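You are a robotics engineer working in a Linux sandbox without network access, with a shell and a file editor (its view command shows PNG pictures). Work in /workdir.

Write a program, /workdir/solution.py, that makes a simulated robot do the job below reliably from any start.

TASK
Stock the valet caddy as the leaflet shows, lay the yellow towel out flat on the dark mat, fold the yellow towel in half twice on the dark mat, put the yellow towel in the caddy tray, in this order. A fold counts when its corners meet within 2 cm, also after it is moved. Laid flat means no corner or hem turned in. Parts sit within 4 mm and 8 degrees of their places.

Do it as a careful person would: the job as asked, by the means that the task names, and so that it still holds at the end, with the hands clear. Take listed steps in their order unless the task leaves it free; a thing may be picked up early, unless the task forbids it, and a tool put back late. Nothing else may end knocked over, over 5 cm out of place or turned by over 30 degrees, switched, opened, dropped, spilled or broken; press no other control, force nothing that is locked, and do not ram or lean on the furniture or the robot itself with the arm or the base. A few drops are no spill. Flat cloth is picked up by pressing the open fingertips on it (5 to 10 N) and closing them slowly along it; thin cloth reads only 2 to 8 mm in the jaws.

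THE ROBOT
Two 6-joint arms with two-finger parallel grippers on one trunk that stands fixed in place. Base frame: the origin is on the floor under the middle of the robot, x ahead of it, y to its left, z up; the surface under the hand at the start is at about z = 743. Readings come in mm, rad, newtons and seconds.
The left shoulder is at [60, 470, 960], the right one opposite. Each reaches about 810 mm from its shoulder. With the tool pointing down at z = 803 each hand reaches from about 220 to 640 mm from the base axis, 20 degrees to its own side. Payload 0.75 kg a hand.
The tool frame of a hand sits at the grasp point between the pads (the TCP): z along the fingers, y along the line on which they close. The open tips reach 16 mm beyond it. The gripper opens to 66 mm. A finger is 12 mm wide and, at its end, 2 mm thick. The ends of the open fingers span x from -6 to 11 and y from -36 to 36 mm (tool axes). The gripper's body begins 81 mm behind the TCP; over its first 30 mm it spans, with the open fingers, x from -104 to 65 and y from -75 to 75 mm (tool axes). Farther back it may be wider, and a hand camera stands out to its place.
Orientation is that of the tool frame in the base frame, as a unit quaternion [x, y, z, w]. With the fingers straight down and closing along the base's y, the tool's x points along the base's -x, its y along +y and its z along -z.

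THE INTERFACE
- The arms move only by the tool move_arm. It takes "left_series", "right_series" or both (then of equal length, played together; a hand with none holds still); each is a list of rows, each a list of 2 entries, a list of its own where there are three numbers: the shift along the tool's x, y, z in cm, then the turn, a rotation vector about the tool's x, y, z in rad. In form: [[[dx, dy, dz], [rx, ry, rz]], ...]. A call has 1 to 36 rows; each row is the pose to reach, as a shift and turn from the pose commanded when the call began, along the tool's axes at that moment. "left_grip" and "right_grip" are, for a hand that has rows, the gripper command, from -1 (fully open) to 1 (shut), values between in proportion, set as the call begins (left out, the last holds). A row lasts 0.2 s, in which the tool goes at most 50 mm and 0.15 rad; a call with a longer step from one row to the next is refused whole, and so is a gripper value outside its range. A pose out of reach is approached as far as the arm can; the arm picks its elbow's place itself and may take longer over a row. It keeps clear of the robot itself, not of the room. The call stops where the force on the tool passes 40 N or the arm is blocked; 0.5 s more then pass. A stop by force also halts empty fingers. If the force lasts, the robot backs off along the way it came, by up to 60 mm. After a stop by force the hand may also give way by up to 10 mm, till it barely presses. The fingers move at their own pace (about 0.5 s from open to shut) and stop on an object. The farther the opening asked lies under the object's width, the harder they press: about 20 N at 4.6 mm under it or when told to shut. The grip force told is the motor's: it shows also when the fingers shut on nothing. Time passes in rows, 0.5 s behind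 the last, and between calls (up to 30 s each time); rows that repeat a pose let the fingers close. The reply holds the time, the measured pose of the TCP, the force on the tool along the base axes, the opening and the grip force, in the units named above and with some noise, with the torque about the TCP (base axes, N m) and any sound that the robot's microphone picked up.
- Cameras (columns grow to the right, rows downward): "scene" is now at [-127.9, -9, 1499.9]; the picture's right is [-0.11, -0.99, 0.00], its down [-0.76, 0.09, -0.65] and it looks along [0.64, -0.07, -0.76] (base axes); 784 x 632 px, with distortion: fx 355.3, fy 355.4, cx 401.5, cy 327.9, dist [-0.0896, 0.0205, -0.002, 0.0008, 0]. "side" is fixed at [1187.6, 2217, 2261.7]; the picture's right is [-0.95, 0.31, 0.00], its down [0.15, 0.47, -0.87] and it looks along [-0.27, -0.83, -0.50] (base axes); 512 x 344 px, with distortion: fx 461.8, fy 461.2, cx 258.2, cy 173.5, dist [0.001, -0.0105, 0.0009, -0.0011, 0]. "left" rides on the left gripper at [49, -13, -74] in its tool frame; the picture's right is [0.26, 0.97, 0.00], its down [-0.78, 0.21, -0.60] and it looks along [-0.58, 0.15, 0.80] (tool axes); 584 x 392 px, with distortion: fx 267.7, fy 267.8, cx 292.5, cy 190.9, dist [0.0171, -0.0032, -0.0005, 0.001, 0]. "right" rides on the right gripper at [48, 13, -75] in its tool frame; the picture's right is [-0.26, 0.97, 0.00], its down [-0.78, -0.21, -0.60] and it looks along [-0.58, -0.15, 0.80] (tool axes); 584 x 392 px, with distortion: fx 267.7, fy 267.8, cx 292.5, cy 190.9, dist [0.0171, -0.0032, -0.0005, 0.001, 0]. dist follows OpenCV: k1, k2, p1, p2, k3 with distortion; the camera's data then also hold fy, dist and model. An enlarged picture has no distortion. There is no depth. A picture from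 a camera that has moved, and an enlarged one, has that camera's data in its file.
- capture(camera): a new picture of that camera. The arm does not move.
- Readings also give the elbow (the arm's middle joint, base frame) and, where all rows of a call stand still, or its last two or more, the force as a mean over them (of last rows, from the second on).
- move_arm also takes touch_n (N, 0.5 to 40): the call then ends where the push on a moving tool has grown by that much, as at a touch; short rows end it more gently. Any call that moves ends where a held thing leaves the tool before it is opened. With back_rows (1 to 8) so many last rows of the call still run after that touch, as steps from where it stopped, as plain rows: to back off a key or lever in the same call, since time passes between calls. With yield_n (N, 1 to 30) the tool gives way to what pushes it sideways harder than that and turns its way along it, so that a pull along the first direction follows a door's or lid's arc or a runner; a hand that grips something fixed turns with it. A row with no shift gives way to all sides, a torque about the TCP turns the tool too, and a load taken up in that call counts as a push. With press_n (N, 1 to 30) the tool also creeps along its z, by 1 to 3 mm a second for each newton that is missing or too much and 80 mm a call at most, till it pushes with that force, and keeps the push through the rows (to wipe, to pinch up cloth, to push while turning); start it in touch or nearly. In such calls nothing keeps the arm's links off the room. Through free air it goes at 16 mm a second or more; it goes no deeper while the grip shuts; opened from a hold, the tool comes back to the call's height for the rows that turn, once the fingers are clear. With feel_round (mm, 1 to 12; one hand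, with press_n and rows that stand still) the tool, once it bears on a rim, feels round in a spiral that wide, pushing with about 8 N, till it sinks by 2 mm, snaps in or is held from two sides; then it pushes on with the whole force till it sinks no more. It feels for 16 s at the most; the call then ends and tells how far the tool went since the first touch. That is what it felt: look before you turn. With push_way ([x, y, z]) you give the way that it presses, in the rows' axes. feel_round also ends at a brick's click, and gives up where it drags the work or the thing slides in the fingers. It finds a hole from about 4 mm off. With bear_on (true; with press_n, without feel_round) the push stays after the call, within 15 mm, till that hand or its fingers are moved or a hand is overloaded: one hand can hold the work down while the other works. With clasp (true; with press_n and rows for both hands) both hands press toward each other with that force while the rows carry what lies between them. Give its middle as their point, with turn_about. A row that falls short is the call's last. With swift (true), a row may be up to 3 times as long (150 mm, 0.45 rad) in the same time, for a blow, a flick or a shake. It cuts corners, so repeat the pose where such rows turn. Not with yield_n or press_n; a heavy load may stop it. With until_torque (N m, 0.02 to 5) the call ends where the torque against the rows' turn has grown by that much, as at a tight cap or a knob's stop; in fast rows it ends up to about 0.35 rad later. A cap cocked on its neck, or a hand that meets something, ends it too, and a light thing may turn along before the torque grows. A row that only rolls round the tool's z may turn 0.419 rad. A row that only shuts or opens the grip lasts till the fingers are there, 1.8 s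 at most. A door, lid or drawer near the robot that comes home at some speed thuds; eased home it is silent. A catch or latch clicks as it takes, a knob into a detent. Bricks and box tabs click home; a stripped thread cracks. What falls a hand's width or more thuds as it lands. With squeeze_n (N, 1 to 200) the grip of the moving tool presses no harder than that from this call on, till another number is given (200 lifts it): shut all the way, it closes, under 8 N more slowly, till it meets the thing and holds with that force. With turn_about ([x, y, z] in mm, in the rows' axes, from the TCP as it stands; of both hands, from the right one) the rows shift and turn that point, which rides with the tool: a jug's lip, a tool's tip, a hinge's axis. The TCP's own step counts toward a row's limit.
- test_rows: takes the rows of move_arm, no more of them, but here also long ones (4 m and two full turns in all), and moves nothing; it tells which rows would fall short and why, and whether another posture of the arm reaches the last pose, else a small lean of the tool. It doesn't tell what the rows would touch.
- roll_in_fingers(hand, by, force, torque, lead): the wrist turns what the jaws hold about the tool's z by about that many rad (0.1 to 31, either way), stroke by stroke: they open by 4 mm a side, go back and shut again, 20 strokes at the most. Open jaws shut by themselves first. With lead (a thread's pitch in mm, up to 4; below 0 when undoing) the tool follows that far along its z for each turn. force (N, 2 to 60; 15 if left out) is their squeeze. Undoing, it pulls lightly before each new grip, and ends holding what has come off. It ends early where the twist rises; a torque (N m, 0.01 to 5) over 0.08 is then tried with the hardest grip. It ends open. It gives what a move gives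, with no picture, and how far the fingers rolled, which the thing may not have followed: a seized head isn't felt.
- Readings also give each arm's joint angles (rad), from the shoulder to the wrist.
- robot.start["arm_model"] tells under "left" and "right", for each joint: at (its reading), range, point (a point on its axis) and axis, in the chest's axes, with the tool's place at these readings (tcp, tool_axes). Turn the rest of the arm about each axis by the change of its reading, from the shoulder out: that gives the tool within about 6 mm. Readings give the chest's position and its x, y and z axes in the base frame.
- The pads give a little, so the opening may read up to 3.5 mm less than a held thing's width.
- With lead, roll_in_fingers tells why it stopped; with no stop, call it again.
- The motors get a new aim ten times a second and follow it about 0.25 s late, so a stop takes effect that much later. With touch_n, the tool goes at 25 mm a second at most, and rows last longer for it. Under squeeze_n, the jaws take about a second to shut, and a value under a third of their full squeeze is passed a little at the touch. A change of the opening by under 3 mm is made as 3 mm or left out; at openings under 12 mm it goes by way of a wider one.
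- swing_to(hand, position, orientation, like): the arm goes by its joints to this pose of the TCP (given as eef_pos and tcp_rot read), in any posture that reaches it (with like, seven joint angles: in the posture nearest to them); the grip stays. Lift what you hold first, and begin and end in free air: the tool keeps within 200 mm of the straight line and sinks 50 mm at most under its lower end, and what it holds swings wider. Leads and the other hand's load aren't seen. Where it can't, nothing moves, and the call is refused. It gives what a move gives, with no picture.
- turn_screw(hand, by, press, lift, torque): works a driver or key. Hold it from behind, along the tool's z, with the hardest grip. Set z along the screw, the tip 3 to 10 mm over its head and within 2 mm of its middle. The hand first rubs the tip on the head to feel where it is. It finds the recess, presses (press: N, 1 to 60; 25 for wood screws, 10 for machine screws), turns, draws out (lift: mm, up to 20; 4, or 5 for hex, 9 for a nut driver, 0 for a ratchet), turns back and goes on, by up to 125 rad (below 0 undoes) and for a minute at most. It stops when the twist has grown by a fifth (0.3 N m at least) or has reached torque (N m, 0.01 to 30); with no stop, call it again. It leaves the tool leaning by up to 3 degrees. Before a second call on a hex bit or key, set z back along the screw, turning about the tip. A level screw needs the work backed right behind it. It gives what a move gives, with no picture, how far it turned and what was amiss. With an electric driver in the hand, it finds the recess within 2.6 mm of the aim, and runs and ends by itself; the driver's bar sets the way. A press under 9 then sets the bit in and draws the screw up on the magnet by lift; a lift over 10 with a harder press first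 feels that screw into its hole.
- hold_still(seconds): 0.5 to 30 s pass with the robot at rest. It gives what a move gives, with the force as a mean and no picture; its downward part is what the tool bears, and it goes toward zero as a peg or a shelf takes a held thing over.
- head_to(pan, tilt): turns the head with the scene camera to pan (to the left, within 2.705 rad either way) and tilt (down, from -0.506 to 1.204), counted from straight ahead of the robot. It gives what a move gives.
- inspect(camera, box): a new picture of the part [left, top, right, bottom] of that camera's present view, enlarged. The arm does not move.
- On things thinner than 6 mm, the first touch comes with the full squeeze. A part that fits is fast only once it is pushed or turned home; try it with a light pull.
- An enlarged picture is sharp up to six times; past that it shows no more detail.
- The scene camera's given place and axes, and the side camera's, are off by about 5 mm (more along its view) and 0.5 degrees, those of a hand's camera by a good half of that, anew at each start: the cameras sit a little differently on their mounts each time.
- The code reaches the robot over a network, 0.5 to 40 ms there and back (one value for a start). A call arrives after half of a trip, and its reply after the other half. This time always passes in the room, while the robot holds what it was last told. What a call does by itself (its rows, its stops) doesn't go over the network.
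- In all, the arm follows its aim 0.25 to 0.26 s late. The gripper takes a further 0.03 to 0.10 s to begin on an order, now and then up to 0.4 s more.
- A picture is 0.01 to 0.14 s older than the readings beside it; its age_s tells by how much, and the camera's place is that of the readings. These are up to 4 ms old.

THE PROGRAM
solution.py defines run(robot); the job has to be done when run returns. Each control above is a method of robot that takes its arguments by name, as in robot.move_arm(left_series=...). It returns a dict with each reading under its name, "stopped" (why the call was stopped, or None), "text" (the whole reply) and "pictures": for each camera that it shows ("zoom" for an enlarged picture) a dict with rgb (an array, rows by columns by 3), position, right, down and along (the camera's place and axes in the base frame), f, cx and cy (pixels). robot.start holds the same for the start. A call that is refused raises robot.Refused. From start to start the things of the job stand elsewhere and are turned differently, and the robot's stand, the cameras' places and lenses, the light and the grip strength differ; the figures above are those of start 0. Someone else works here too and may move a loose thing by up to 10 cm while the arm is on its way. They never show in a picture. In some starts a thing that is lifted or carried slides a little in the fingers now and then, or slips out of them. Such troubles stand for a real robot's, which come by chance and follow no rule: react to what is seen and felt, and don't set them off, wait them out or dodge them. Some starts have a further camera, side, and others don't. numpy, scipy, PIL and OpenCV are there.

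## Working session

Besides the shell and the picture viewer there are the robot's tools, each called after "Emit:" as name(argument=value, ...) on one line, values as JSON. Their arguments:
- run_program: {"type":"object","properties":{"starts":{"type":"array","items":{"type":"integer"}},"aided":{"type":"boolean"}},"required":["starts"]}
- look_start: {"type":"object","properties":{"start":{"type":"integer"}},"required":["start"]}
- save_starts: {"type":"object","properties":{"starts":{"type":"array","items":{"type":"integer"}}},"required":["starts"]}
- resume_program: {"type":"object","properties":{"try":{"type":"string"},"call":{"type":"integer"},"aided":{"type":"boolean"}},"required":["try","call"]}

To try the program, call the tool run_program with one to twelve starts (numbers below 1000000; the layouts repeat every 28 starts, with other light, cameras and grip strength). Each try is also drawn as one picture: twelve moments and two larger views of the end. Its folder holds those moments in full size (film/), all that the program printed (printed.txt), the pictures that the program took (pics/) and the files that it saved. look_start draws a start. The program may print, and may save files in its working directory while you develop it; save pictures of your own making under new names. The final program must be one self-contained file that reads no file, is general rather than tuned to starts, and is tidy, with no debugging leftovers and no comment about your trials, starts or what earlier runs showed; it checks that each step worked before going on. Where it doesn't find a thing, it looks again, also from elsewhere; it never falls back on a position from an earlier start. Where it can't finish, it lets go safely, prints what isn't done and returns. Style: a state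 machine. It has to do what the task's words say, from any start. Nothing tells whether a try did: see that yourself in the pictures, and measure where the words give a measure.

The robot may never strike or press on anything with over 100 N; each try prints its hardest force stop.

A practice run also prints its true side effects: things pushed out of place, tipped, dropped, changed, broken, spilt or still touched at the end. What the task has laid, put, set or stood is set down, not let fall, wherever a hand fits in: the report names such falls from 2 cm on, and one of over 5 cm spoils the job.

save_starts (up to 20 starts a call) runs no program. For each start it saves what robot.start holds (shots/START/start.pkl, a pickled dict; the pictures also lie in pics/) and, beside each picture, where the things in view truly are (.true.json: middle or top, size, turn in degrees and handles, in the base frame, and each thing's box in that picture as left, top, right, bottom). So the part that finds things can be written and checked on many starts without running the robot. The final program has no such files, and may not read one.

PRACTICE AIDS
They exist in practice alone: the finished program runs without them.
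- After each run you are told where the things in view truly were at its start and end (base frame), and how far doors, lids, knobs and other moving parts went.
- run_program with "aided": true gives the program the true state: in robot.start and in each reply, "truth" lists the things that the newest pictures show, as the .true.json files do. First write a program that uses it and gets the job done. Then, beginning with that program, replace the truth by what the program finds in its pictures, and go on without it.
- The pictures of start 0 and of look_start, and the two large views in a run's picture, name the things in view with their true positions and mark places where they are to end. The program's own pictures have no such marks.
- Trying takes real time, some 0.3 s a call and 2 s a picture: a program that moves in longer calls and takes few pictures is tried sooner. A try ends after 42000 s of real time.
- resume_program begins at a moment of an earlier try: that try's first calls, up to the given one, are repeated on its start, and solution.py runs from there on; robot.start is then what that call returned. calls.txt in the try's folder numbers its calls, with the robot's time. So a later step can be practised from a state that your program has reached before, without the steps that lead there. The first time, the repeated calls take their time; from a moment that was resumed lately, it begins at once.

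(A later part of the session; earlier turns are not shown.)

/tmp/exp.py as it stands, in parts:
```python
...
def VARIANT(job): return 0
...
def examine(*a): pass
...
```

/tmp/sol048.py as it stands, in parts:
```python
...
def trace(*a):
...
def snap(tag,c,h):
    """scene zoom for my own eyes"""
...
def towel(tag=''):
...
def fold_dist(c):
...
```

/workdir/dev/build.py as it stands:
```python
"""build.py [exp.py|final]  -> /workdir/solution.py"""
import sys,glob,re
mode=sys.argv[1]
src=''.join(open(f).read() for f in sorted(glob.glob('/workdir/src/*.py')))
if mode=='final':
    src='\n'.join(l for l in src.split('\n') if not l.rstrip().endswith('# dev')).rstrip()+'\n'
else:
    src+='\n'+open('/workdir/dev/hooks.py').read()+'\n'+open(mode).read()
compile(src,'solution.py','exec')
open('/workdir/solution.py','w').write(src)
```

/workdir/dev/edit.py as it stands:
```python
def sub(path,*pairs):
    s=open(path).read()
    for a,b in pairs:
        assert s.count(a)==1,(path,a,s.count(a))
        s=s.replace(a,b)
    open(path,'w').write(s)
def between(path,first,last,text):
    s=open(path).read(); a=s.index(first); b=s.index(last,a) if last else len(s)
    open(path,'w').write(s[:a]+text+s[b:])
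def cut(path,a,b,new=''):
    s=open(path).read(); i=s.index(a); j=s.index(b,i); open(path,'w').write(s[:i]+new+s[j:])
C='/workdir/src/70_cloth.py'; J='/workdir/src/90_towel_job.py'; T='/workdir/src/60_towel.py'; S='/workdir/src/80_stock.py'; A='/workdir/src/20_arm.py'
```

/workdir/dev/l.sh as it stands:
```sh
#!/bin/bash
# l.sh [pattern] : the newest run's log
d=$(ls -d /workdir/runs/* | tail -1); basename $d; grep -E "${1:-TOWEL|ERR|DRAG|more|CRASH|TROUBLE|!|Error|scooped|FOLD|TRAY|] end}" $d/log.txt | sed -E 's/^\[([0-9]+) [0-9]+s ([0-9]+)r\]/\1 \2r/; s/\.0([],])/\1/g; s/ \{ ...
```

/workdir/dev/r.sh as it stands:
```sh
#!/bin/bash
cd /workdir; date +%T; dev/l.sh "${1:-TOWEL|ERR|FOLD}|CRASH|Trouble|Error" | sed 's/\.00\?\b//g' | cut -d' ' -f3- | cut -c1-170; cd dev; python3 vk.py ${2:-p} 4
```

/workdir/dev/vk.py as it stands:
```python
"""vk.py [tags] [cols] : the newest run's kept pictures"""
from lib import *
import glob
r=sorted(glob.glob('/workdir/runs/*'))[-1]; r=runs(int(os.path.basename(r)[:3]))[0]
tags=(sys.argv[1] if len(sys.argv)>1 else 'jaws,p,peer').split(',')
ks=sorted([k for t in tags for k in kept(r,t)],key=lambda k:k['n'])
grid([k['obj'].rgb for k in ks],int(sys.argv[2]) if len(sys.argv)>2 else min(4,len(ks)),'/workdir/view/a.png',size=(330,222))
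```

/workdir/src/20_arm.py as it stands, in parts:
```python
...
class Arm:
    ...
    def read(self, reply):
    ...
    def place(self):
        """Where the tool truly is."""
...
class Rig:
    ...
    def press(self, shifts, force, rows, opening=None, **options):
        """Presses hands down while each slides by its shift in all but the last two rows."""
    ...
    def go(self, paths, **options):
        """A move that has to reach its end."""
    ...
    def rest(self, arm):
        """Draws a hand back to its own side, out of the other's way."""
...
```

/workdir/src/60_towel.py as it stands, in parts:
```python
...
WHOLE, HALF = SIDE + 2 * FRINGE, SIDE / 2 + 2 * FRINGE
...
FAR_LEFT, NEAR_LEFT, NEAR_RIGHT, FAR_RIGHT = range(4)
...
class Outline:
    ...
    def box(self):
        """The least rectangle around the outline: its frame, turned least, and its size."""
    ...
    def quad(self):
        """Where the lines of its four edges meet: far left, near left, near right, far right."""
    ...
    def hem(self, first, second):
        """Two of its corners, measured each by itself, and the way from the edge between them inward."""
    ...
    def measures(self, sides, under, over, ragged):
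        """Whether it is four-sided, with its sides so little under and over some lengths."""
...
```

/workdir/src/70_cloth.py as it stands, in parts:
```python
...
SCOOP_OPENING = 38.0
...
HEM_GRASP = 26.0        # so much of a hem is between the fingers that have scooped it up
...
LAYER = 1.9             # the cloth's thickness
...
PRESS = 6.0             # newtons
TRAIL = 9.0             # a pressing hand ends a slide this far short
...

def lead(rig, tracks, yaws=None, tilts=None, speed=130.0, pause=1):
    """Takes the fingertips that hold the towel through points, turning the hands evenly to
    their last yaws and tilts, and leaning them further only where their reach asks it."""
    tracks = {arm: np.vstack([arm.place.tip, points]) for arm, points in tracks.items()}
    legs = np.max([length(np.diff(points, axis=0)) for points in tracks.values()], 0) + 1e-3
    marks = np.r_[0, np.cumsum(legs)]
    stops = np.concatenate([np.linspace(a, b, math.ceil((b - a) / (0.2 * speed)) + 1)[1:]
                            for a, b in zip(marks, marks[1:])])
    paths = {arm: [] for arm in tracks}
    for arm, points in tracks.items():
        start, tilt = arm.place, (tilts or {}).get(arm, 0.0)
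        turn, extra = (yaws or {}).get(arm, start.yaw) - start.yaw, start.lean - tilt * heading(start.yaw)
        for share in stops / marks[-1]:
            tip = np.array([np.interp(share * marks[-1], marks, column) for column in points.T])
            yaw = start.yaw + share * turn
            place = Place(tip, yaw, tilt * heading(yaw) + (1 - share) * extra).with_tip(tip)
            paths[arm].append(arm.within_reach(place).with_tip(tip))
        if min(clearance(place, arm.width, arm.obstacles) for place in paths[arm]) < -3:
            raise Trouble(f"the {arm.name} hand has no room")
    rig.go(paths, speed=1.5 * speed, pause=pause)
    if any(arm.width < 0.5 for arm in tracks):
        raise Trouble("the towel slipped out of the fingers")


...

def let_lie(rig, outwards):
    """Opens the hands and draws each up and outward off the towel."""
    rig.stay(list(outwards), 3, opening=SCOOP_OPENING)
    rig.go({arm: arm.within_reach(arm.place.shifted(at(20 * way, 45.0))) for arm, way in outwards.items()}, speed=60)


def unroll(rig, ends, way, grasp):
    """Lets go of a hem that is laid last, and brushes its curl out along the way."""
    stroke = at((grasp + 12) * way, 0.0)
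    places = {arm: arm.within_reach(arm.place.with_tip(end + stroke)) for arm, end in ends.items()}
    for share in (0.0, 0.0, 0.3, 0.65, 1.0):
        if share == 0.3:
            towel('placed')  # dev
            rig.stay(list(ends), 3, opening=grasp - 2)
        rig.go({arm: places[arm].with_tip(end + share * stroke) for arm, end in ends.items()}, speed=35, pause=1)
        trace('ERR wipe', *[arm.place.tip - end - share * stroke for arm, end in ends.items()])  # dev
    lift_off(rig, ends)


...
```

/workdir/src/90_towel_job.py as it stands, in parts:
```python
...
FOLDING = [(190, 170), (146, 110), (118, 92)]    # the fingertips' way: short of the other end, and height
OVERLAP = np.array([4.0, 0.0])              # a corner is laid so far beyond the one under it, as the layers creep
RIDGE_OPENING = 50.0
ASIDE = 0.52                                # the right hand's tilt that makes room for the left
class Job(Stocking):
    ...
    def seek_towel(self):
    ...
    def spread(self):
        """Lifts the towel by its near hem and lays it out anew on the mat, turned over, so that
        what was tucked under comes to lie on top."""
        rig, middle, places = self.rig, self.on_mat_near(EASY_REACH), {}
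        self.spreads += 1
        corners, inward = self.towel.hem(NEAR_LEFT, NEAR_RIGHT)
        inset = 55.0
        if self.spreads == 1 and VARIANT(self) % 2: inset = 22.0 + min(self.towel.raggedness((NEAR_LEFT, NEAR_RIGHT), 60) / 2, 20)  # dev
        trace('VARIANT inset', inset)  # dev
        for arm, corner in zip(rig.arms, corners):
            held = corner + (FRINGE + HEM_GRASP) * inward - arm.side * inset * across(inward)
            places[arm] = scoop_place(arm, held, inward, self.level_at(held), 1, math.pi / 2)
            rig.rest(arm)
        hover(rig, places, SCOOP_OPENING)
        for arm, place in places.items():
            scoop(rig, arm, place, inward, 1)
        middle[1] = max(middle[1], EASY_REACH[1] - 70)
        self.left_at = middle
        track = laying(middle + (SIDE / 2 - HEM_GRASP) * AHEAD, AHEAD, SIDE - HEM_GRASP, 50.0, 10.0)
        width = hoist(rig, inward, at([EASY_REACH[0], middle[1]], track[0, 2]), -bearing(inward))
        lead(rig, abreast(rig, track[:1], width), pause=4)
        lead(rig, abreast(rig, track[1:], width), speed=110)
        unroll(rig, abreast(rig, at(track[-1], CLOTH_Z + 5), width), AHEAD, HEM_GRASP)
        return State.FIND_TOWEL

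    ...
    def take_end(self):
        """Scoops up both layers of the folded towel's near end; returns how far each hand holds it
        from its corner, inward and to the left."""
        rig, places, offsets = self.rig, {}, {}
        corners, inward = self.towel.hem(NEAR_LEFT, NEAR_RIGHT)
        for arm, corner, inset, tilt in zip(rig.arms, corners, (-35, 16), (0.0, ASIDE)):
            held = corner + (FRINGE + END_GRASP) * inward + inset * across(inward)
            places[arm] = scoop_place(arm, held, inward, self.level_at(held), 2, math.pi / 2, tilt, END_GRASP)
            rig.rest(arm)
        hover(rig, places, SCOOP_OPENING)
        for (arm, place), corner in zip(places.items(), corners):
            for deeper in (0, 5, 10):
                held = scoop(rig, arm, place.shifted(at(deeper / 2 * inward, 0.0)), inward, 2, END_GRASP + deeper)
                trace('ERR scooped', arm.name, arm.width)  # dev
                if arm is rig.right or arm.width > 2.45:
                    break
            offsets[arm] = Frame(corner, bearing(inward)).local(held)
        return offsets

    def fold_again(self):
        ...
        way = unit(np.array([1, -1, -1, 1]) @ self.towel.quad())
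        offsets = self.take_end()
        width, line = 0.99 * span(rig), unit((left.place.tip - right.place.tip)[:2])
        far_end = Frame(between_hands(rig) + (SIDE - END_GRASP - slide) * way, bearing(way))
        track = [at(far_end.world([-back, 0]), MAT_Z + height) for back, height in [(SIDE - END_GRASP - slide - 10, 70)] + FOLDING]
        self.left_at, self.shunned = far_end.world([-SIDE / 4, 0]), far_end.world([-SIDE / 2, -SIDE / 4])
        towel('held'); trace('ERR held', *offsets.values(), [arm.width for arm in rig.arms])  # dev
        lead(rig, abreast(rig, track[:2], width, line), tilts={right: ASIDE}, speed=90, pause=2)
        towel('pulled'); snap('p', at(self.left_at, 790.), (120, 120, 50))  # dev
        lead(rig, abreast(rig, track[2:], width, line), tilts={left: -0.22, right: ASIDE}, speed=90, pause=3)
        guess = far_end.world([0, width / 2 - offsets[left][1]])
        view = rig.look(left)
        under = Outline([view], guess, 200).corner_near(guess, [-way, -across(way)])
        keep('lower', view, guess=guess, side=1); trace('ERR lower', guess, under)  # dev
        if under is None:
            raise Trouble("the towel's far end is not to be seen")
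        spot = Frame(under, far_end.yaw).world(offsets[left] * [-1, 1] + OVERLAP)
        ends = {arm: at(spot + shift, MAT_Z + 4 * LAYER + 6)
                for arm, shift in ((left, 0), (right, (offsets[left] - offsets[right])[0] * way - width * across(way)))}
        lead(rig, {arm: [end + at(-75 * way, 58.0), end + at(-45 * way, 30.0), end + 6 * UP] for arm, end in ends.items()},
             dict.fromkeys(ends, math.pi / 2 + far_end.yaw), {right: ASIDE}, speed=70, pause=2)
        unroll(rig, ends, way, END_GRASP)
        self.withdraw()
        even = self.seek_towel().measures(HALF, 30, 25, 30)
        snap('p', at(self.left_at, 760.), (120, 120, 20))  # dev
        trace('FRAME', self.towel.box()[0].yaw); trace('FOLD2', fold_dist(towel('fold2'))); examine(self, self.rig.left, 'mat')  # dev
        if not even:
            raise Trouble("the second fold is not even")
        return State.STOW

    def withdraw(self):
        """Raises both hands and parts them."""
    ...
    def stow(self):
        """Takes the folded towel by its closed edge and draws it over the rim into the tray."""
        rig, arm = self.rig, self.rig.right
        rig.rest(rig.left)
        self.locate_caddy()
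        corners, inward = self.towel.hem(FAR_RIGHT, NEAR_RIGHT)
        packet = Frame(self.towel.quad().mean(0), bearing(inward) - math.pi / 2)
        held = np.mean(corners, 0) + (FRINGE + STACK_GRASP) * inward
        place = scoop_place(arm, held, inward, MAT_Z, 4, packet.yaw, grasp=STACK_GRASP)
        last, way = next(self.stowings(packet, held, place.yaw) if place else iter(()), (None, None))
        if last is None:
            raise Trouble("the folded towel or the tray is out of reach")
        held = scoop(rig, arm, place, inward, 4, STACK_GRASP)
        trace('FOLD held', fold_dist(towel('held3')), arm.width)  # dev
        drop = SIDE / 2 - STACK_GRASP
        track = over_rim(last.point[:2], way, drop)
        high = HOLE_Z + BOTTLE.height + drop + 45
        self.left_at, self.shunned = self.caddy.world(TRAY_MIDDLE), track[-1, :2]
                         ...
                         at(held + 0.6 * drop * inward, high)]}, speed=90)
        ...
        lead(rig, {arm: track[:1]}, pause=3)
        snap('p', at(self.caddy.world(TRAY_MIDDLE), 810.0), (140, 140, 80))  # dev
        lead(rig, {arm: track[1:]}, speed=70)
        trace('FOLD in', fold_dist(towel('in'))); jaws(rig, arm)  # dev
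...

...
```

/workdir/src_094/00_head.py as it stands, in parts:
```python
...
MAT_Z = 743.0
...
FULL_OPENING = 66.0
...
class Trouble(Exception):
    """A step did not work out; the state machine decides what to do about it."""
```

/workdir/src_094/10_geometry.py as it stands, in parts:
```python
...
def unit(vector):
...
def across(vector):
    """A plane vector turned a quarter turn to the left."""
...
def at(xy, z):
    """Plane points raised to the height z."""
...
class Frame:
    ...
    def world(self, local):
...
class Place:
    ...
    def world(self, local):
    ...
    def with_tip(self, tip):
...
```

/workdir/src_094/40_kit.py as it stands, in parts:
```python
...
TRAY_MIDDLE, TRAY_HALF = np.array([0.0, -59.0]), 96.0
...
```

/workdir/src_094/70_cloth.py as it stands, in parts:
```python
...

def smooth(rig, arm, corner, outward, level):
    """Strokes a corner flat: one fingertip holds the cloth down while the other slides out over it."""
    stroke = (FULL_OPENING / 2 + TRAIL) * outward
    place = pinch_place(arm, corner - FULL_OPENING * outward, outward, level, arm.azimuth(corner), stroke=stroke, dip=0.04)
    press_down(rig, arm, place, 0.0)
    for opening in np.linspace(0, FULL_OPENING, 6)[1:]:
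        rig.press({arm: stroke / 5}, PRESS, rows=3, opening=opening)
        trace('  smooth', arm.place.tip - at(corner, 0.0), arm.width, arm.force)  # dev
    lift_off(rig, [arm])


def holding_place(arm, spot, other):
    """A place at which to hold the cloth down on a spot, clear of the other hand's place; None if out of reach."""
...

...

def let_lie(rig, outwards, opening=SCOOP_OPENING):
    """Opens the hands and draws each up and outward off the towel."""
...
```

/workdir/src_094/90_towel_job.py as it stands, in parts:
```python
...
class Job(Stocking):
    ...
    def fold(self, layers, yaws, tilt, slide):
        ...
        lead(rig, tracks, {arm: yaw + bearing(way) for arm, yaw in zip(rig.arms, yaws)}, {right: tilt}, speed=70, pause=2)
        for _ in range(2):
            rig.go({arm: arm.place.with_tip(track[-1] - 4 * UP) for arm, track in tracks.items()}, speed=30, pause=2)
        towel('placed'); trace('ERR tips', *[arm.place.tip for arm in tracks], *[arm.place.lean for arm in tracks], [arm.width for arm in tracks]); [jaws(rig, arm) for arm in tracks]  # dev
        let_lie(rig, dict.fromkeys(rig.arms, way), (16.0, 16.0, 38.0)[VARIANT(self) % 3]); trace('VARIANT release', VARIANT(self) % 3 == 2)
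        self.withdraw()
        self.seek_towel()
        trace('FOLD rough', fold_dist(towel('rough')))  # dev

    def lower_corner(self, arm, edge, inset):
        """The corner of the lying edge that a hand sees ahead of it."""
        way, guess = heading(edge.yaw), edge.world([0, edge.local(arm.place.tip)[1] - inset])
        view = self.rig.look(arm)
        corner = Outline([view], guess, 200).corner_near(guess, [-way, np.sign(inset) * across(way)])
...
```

Emit:
resume_program(try="094_start230", call=456, aided=true)

```text
start 230: the program ran to its end; ended at 932 s after 120 calls; force stops 0; side effects: none; picture: runs/109_start230/film.png
truly, at the start (base frame, mm): valet caddy middle [467.0, -399.0, 760.0], turned -69.0 degrees; glass cleaner bottle middle [425.0, 508.0, 800.0], turned -137.0 degrees; wax bottle middle [380.0, 303.0, 800.0], turned -114.0 degrees; wheel cleaner bottle middle [337.0, 534.0, 800.0], turned 111.0 degrees; touch-up paint stick middle [298.0, 329.0, 782.0], turned 84.0 degrees; lacquer stick middle [251.0, 454.0, 782.0], turned -164.0 degrees; door seal stick middle [250.0, 288.0, 782.0], turned 157.0 degrees; lock oil stick middle [332.0, 416.0, 782.0], turned 85.0 degrees; yellow towel middle [593.0, 409.0, 760.0], its own corners [[589.0, 421.0, 743.0], [666.0, 361.0, 750.0], [615.0, 404.0, 771.0], [452.0, 466.0, 741.0]], 27% lying open; dark mat top [435.0, 40.0, 743.0], turned -90.0 degrees; caddy tray top [411.0, -420.0, 744.0], turned -69.0 degrees; valet leaflet middle [758.0, -6.0, 873.0], turned -88.0 degrees
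truly, at the end (base frame, mm): valet caddy middle [467.0, -399.0, 760.0], turned -69.0 degrees; glass cleaner bottle middle [562.0, -290.0, 808.0], turned -54.0 degrees; wax bottle middle [585.0, -354.0, 808.0], turned 159.0 degrees; wheel cleaner bottle middle [609.0, -419.0, 808.0], turned 43.0 degrees; touch-up paint stick middle [503.0, -303.0, 790.0], turned 38.0 degrees; lacquer stick middle [521.0, -351.0, 790.0], turned 162.0 degrees; door seal stick middle [540.0, -400.0, 790.0], turned 164.0 degrees; lock oil stick middle [557.0, -446.0, 790.0], turned 32.0 degrees; yellow towel middle [413.0, -421.0, 751.0], its own corners [[313.0, -376.0, 756.0], [324.0, -389.0, 749.0], [326.0, -396.0, 747.0], [317.0, -383.0, 763.0]], 25% lying open; dark mat top [435.0, 40.0, 743.0], turned -90.0 degrees; caddy tray top [411.0, -420.0, 744.0], turned -69.0 degrees
```

```bash
cd /workdir; dev/r.sh
```

```text
01:04:38
109_start230
TOWEL before [[580,174,749],[582,-135,757],[275,-144,744],[266,168,744]] open 0.98 top 757
ERR landed [1.25,-1.5,0.55] [-0.56,0.42,0.82] true [4.49,-1.24]
TOWEL held [[560,176,749],[567,-132,757],[293,-147,744],[279,165,744]] open 0.89 top 764
ERR shut [0.13,-2.58,1.35] [0.8,0.97,0.94] [5.30,1.90]
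TOWEL hung [[288,3,774],[580,30,788],[584,14,780],[291,-3,770]] open 0.10 top 937
ERR end [427,-105]
TOWEL turned [[264,18,752],[571,27,759],[581,30,746],[269,19,748]] open 0.50 top 759
FOLD turned [307,317,6,17,302,312]
ERR scooped left 4.70
ERR scooped right 1.60
TOWEL held [[289,16,773],[571,27,759],[581,30,746],[281,7,761]] open 0.46 top 786
ERR held [37,-38.9] [39.5,21.4] [4.70,1.60]
TOWEL pulled [[292,15,925],[498,17,758],[507,21,746],[285,12,914]] open 0.35 top 942
ERR lower [489.3,38.9] [510.1,28]
ERR wipe [3.2,-1.7,9.5] [2.82,1.18,1.02]
ERR wipe [-0.1,0.4,-6] [-2.95,-1.14,-2.89]
TOWEL placed [[463,15,752],[497,17,760],[507,21,746],[459,7,752]] open 0.24 top 785
ERR wipe [-6.5,-1.8,-2.9] [0.67,0.05,2.67]
ERR wipe [-0.66,-0.26,-2.17] [0.17,1.2,-0.88]
ERR wipe [0.28,1.28,-1.63] [-0.32,-0.24,0.37]
TOWEL fold2 [[545,12,751],[516,23,750],[507,21,744],[527,13,766]] open 0.27 top 766
FOLD2 [31,40,23,11,22,31]
TOWEL end [[545,12,751],[516,23,750],[507,21,744],[527,13,766]] open 0.27 top 766
FOLD [31,40,23,11,22,31]
TOWEL held3 [[541,6,752],[510,14,751],[504,15,746],[520,6,769]] open 0.23 top 785
FOLD held [32,39,27,8,22,29] 5.30
TOWEL in [[314,-379,758],[325,-389,751],[326,-396,747],[318,-386,764]] open 0.22 top 785
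FOLD in [16,24,10,8,15,21]
TOWEL tray [[313,-376,756],[324,-389,749],[326,-396,747],[317,-383,763]] open 0.25 top 775
```

View /workdir/view/a.png

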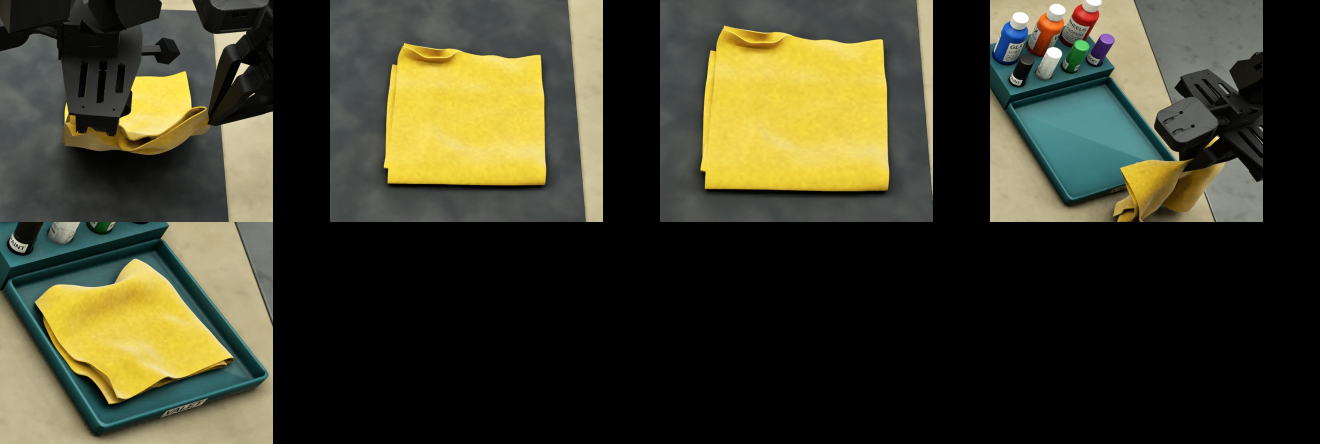

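```bash
cd /workdir; python3 - <<'E'
import sys; sys.path.insert(0,'dev')
from edit import *
o=open('src_094/70_cloth.py').read(); sm=o[o.index('def smooth('):o.index('def holding_place(')]
sm=sm.replace('def smooth(rig, arm, corner, outward, level):','def smooth(rig, arm, corner, outward, level, draw):').replace('''    for opening in np.linspace(0, FULL''','''    if draw.any():
        rig.press({arm: draw + TRAIL * unit(draw)}, PRESS, rows=6)
        towel('drawn')  # dev
    for opening in np.linspace(0, FULL''').replace('corner - FULL_OPENING * outward,','corner - FULL_OPENING * outward - draw,')
sub(C,('def lead(',sm+'def lead('),('def let_lie(rig, outwards):','def let_lie(rig, outwards, opening=SCOOP_OPENING):'),('3, opening=SCOOP_OPENING)','3, opening=opening)'),
('def unroll(rig, ends, way, grasp):','def unroll(rig, ends, way):'),('(grasp + 12) * way','(HEM_GRASP + 9) * way'),('opening=grasp - 2)','opening=18.0)'))
sub(J,('AHEAD, HEM_GRASP)','AHEAD)'),('''        unroll(rig, ends, way, END_GRASP)
        self.withdraw()
''','''        for _ in range(2):
            rig.go({arm: arm.place.with_tip(end) for arm, end in ends.items()}, speed=30, pause=2)
        towel('placed'); trace('ERR tips', *[arm.place.tip - end for arm, end in ends.items()])  # dev
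        let_lie(rig, dict.fromkeys(ends, way))
        self.withdraw()
        if not self.seek_towel().measures(HALF, 35, 35, 40):
            raise Trouble("the second fold is not even")
        trace('FRAME', self.towel.box()[0].yaw); trace('FOLD rough', fold_dist(towel('rough'))); examine(self, self.rig.left, 'rough', False)  # dev
        rig.rest(right)
        draw = 10.0 * (VARIANT(self) // 2 % 2); trace('VARIANT draw', draw)  # dev
        smooth(rig, left, self.towel.quad()[FAR_LEFT], unit(2 * way + across(way)), MAT_Z + 4 * LAYER, draw * way)
'''),('MAT_Z + 4 * LAYER + 6)','MAT_Z + 4 * LAYER + 7)'),('OVERLAP = np.array([4.0, 0.0])','OVERLAP = np.array([0.0, 0.0])'),
('''        rig, places, offsets = self.rig, {}, {}
        corners, inward = self.towel.hem(NEAR_LEFT, NEAR_RIGHT)
        for arm, corner, inset, tilt in zip(rig.arms, corners, (-35, 16), (0.0, ASIDE)):
''','''        rig, places, offsets = self.rig, {}, {}
        corners, inward = self.towel.hem(NEAR_LEFT, NEAR_RIGHT)
        END_GRASP, INSET = ((28., -22), (33., -36), (28., -36))[VARIANT(self) % 3]; trace('VARIANT grasp', END_GRASP, INSET)  # dev
        for arm, corner, inset, tilt in zip(rig.arms, corners, (INSET, 18), (0.0, ASIDE)):
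'''),("        towel('pulled'); snap('p', at(self.left_at, 790.), (120, 120, 50))  # dev\n","        towel('pulled')  # dev\n"),
("        snap('p', at(self.left_at, 760.), (120, 120, 20))  # dev\n",""),("        snap('p', at(self.caddy.world(TRAY_MIDDLE), 810.0), (140, 140, 80))  # dev\n",""))
E
cat dev/dry2.py
```

```text
"""dry2.py [-v] [-f] layouts.. : kinematic dry run of the towel states (-f: from the flat towel on)"""
from mock import *
import lib,traceback
g=vars(lib); nop=lambda *a,**k:None
g.update(towel=lambda *a:np.zeros((4,3)),scene=nop,jaws=nop,snap=nop,closeup=nop,fold_dist=lambda *a:np.zeros(6),refresh_truth=nop,examine=nop,trace=lambda *a:print(*a) if '-v' in sys.argv else None,has_cloth=lambda *a:True)
def rect(c,w,h,a=0.): return Frame(np.array(c,float),a).world(np.array([[1,1],[-1,1],[-1,-1],[1,-1]])*[w/2,h/2])
_so=lib.stroke_out; skipped=[]
def so(rig,start,end,*a):
    try: _so(rig,start,end,*a)
    except Trouble as t: skipped.append((rig.state[:4],np.round(end).astype(int).tolist(),np.round(start).astype(int).tolist(),str(t)[-12:])); raise
g['stroke_out']=so
def dry(n):
    skipped.clear()
    var=int(os.environ.get('VAR',2)); g['VARIANT']=lambda j:var; off=np.array(eval(os.environ.get('OFF','0,0')),float)
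    job=make(n); rig=job.rig; L,R=rig.arms; job.locate_caddy=lambda *a:rig.rest(R)
    lc,sk=job.lower_corner,job.seek_towel
    def meet(arm,edge,inset):
        rig.polys=[rect(edge.world([-75,0])+off/3+[25*(rig.state=='FOLD_AGAIN'),0],160,span(rig)+42,edge.yaw)]
        return lc(arm,edge,inset)
    def seek():
        if rig.state=='TURN_TOWEL': rig.polys=[rect(job.left_at+off/3,320,163)]
        return sk()
    job.lower_corner,job.seek_towel=meet,seek
    st=State.FIND_TOWEL; c=job.mat.world([110,370]); rig.polys=[c+np.array([[-160,0],[-60,-100],[80,-70],[80,70],[-60,100]])]; seq=[]
    spot=job.on_mat_near(EASY_REACH)
    if '-f' in sys.argv: rig.polys=[rect(spot+off,320,320)]; job.left_at=spot; job.towel=1; job.spreads=2; job.smoothed=True
    try:
        while st is not State.DONE and len(seq)<34:
            rig.state=st.name; rig.taut=268
            if st is State.DOUBLE: h=L.place.tip[:2]; rig.polys=[h+np.array([[0,0],[-90,-290],[0,-380],[90,-290]])]; rig.taut=330
            if st is State.TAKE_SECOND: h=L.place.tip[:2]; rig.polys=[h+np.array([[0,0],[-215,-215],[0,-430]])]
            if st is State.OPEN_OUT: rig.polys=[rect(spot+off+[15,0],290,320)]
            if st is State.SPREAD: rig.polys=[rect(spot+off-[15,0],290,320)]
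            if st is State.IRON: rig.polys=[rect(spot+off,320,320) if job.spreads else spot+off+np.array([[160,130],[130,160],[-130,160],[-160,130],[-160,-130],[-130,-160],[130,-160],[160,-130]])]
            if st is State.CHECK_TRAY: rig.polys=[rect(job.caddy.world(TRAY_MIDDLE),160,160,job.caddy.yaw)]
            seq.append(st.name); st=getattr(job,st.name.lower())()
        print(n,LAYOUTS[n][0],var,'ok',len(seq),str(skipped).replace(' ',''),round(rig.maxlean,2))
    except Exception as e:
        tb=traceback.extract_tb(sys.exc_info()[2]); print(n,LAYOUTS[n][0],var,seq[-1],repr(e)[:150],[(f.name,f.lineno) for f in tb[1:5]])
    for k,v in rig.worst.items():
        if v[0]<{'floor':12,'hands':6,'deck':5,'parts':15}[k[0]]: print('    ',k,v)
    sys.stdout.flush(); return job
if __name__=='__main__':
    for n in [int(a) for a in sys.argv[1:] if a.isdigit()]: dry(n)
```

```bash
cd /workdir; ls; wc -l src/*.py; cat dev/b.sh; cat exp/full.py
```

```text
dev
exp
pics
runs
shots
solution.py
src
src_044
src_046
src_047
src_048
src_081
src_089
src_094
start0
view
    32 src/00_head.py
   179 src/10_geometry.py
   336 src/20_arm.py
   140 src/30_calibration.py
   293 src/40_kit.py
   238 src/50_handling.py
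   248 src/60_towel.py
   262 src/70_cloth.py
   226 src/80_stock.py
   363 src/90_towel_job.py
  2317 total
#!/bin/bash
# b.sh exp1 exp2 ... : concatenates experiments and builds
cd /workdir; rm -f /tmp/exp.py; for f in "$@"; do cat exp/$f.py >> /tmp/exp.py; done; python3 dev/build.py /tmp/exp.py
def VARIANT(job): return (int(abs(job.rig.left.offsets[0]) * 1e7) + 5 * getattr(job, 'cycle', 0)) % 120
BUDGET = 6000
def examine(job,arm,tag,feel=True):
    rig=job.rig; c=np.array(refresh_truth()['yellow towel']['own_corners'])
    try:
        if fold_dist(c).max()>70: return
        q=job.towel.quad(); n=length(q-c[:,:2].mean(0)).argmin(); outs=[unit(q[n]-q[n-s]) for s in (1,3)]; out=unit(sum(outs))
        rig.rest(rig.other(arm))
        for way,slant in ((out,0.),(out,.6),(unit(3*outs[0]+outs[1]),.7),(unit(outs[0]+3*outs[1]),.7))[:4 if feel else 1]:
            with suppress(Trouble):
                v=peer(rig,arm,q[n],way,slant); refresh_truth(); keep('peer',v,p=q[n],outward=way,outs=outs,slant=slant,stage=tag)
    except Trouble as t: trace('no examine',t)
def run_job(job, state):
    job.cycle = 0
    while True:
        try:
            if state is State.DONE: job.cycle += 1; state = State.FIND_TOWEL
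            if _time.time() - Dev.cur.t0 > BUDGET - {State.DRAW_OUT:2100,State.SPREAD:1200,State.FOLD_ONCE:600}.get(state,0) and state.value < State.STOW.value: return
            trace('==', state.name)
            if job.caddy: save_job(job)
            state = getattr(job, state.name.lower())()
        except Exception as trouble:
            trace('TROUBLE' if isinstance(trouble, Trouble) else 'CRASH', trouble if isinstance(trouble, Trouble) else _tb.format_exc()[-700:].replace('\n', ' '))
            job.failures[state] += 1
            if sum(job.failures.values()) > 20: return
            try: job.let_go()
            except Trouble as t: trace('TROUBLE letting go', t); job.rig.stay(job.rig.arms, 3, opening=40.)
            if state.value >= State.FOLD_ONCE.value: job.cycle += 1
            if state.value >= State.FIND_TOWEL.value or job.failures[State.FIND_PARTS] >= 2:
                state = State.FIND_TOWEL; job.feet = {}
            elif state in (State.HAND_OVER, State.SEAT_PART, State.CHECK_STOCK):
                state = State.FIND_CADDY
def main(robot): run_job(Job(robot),State.CALIBRATE)
run=guarded(main)
```

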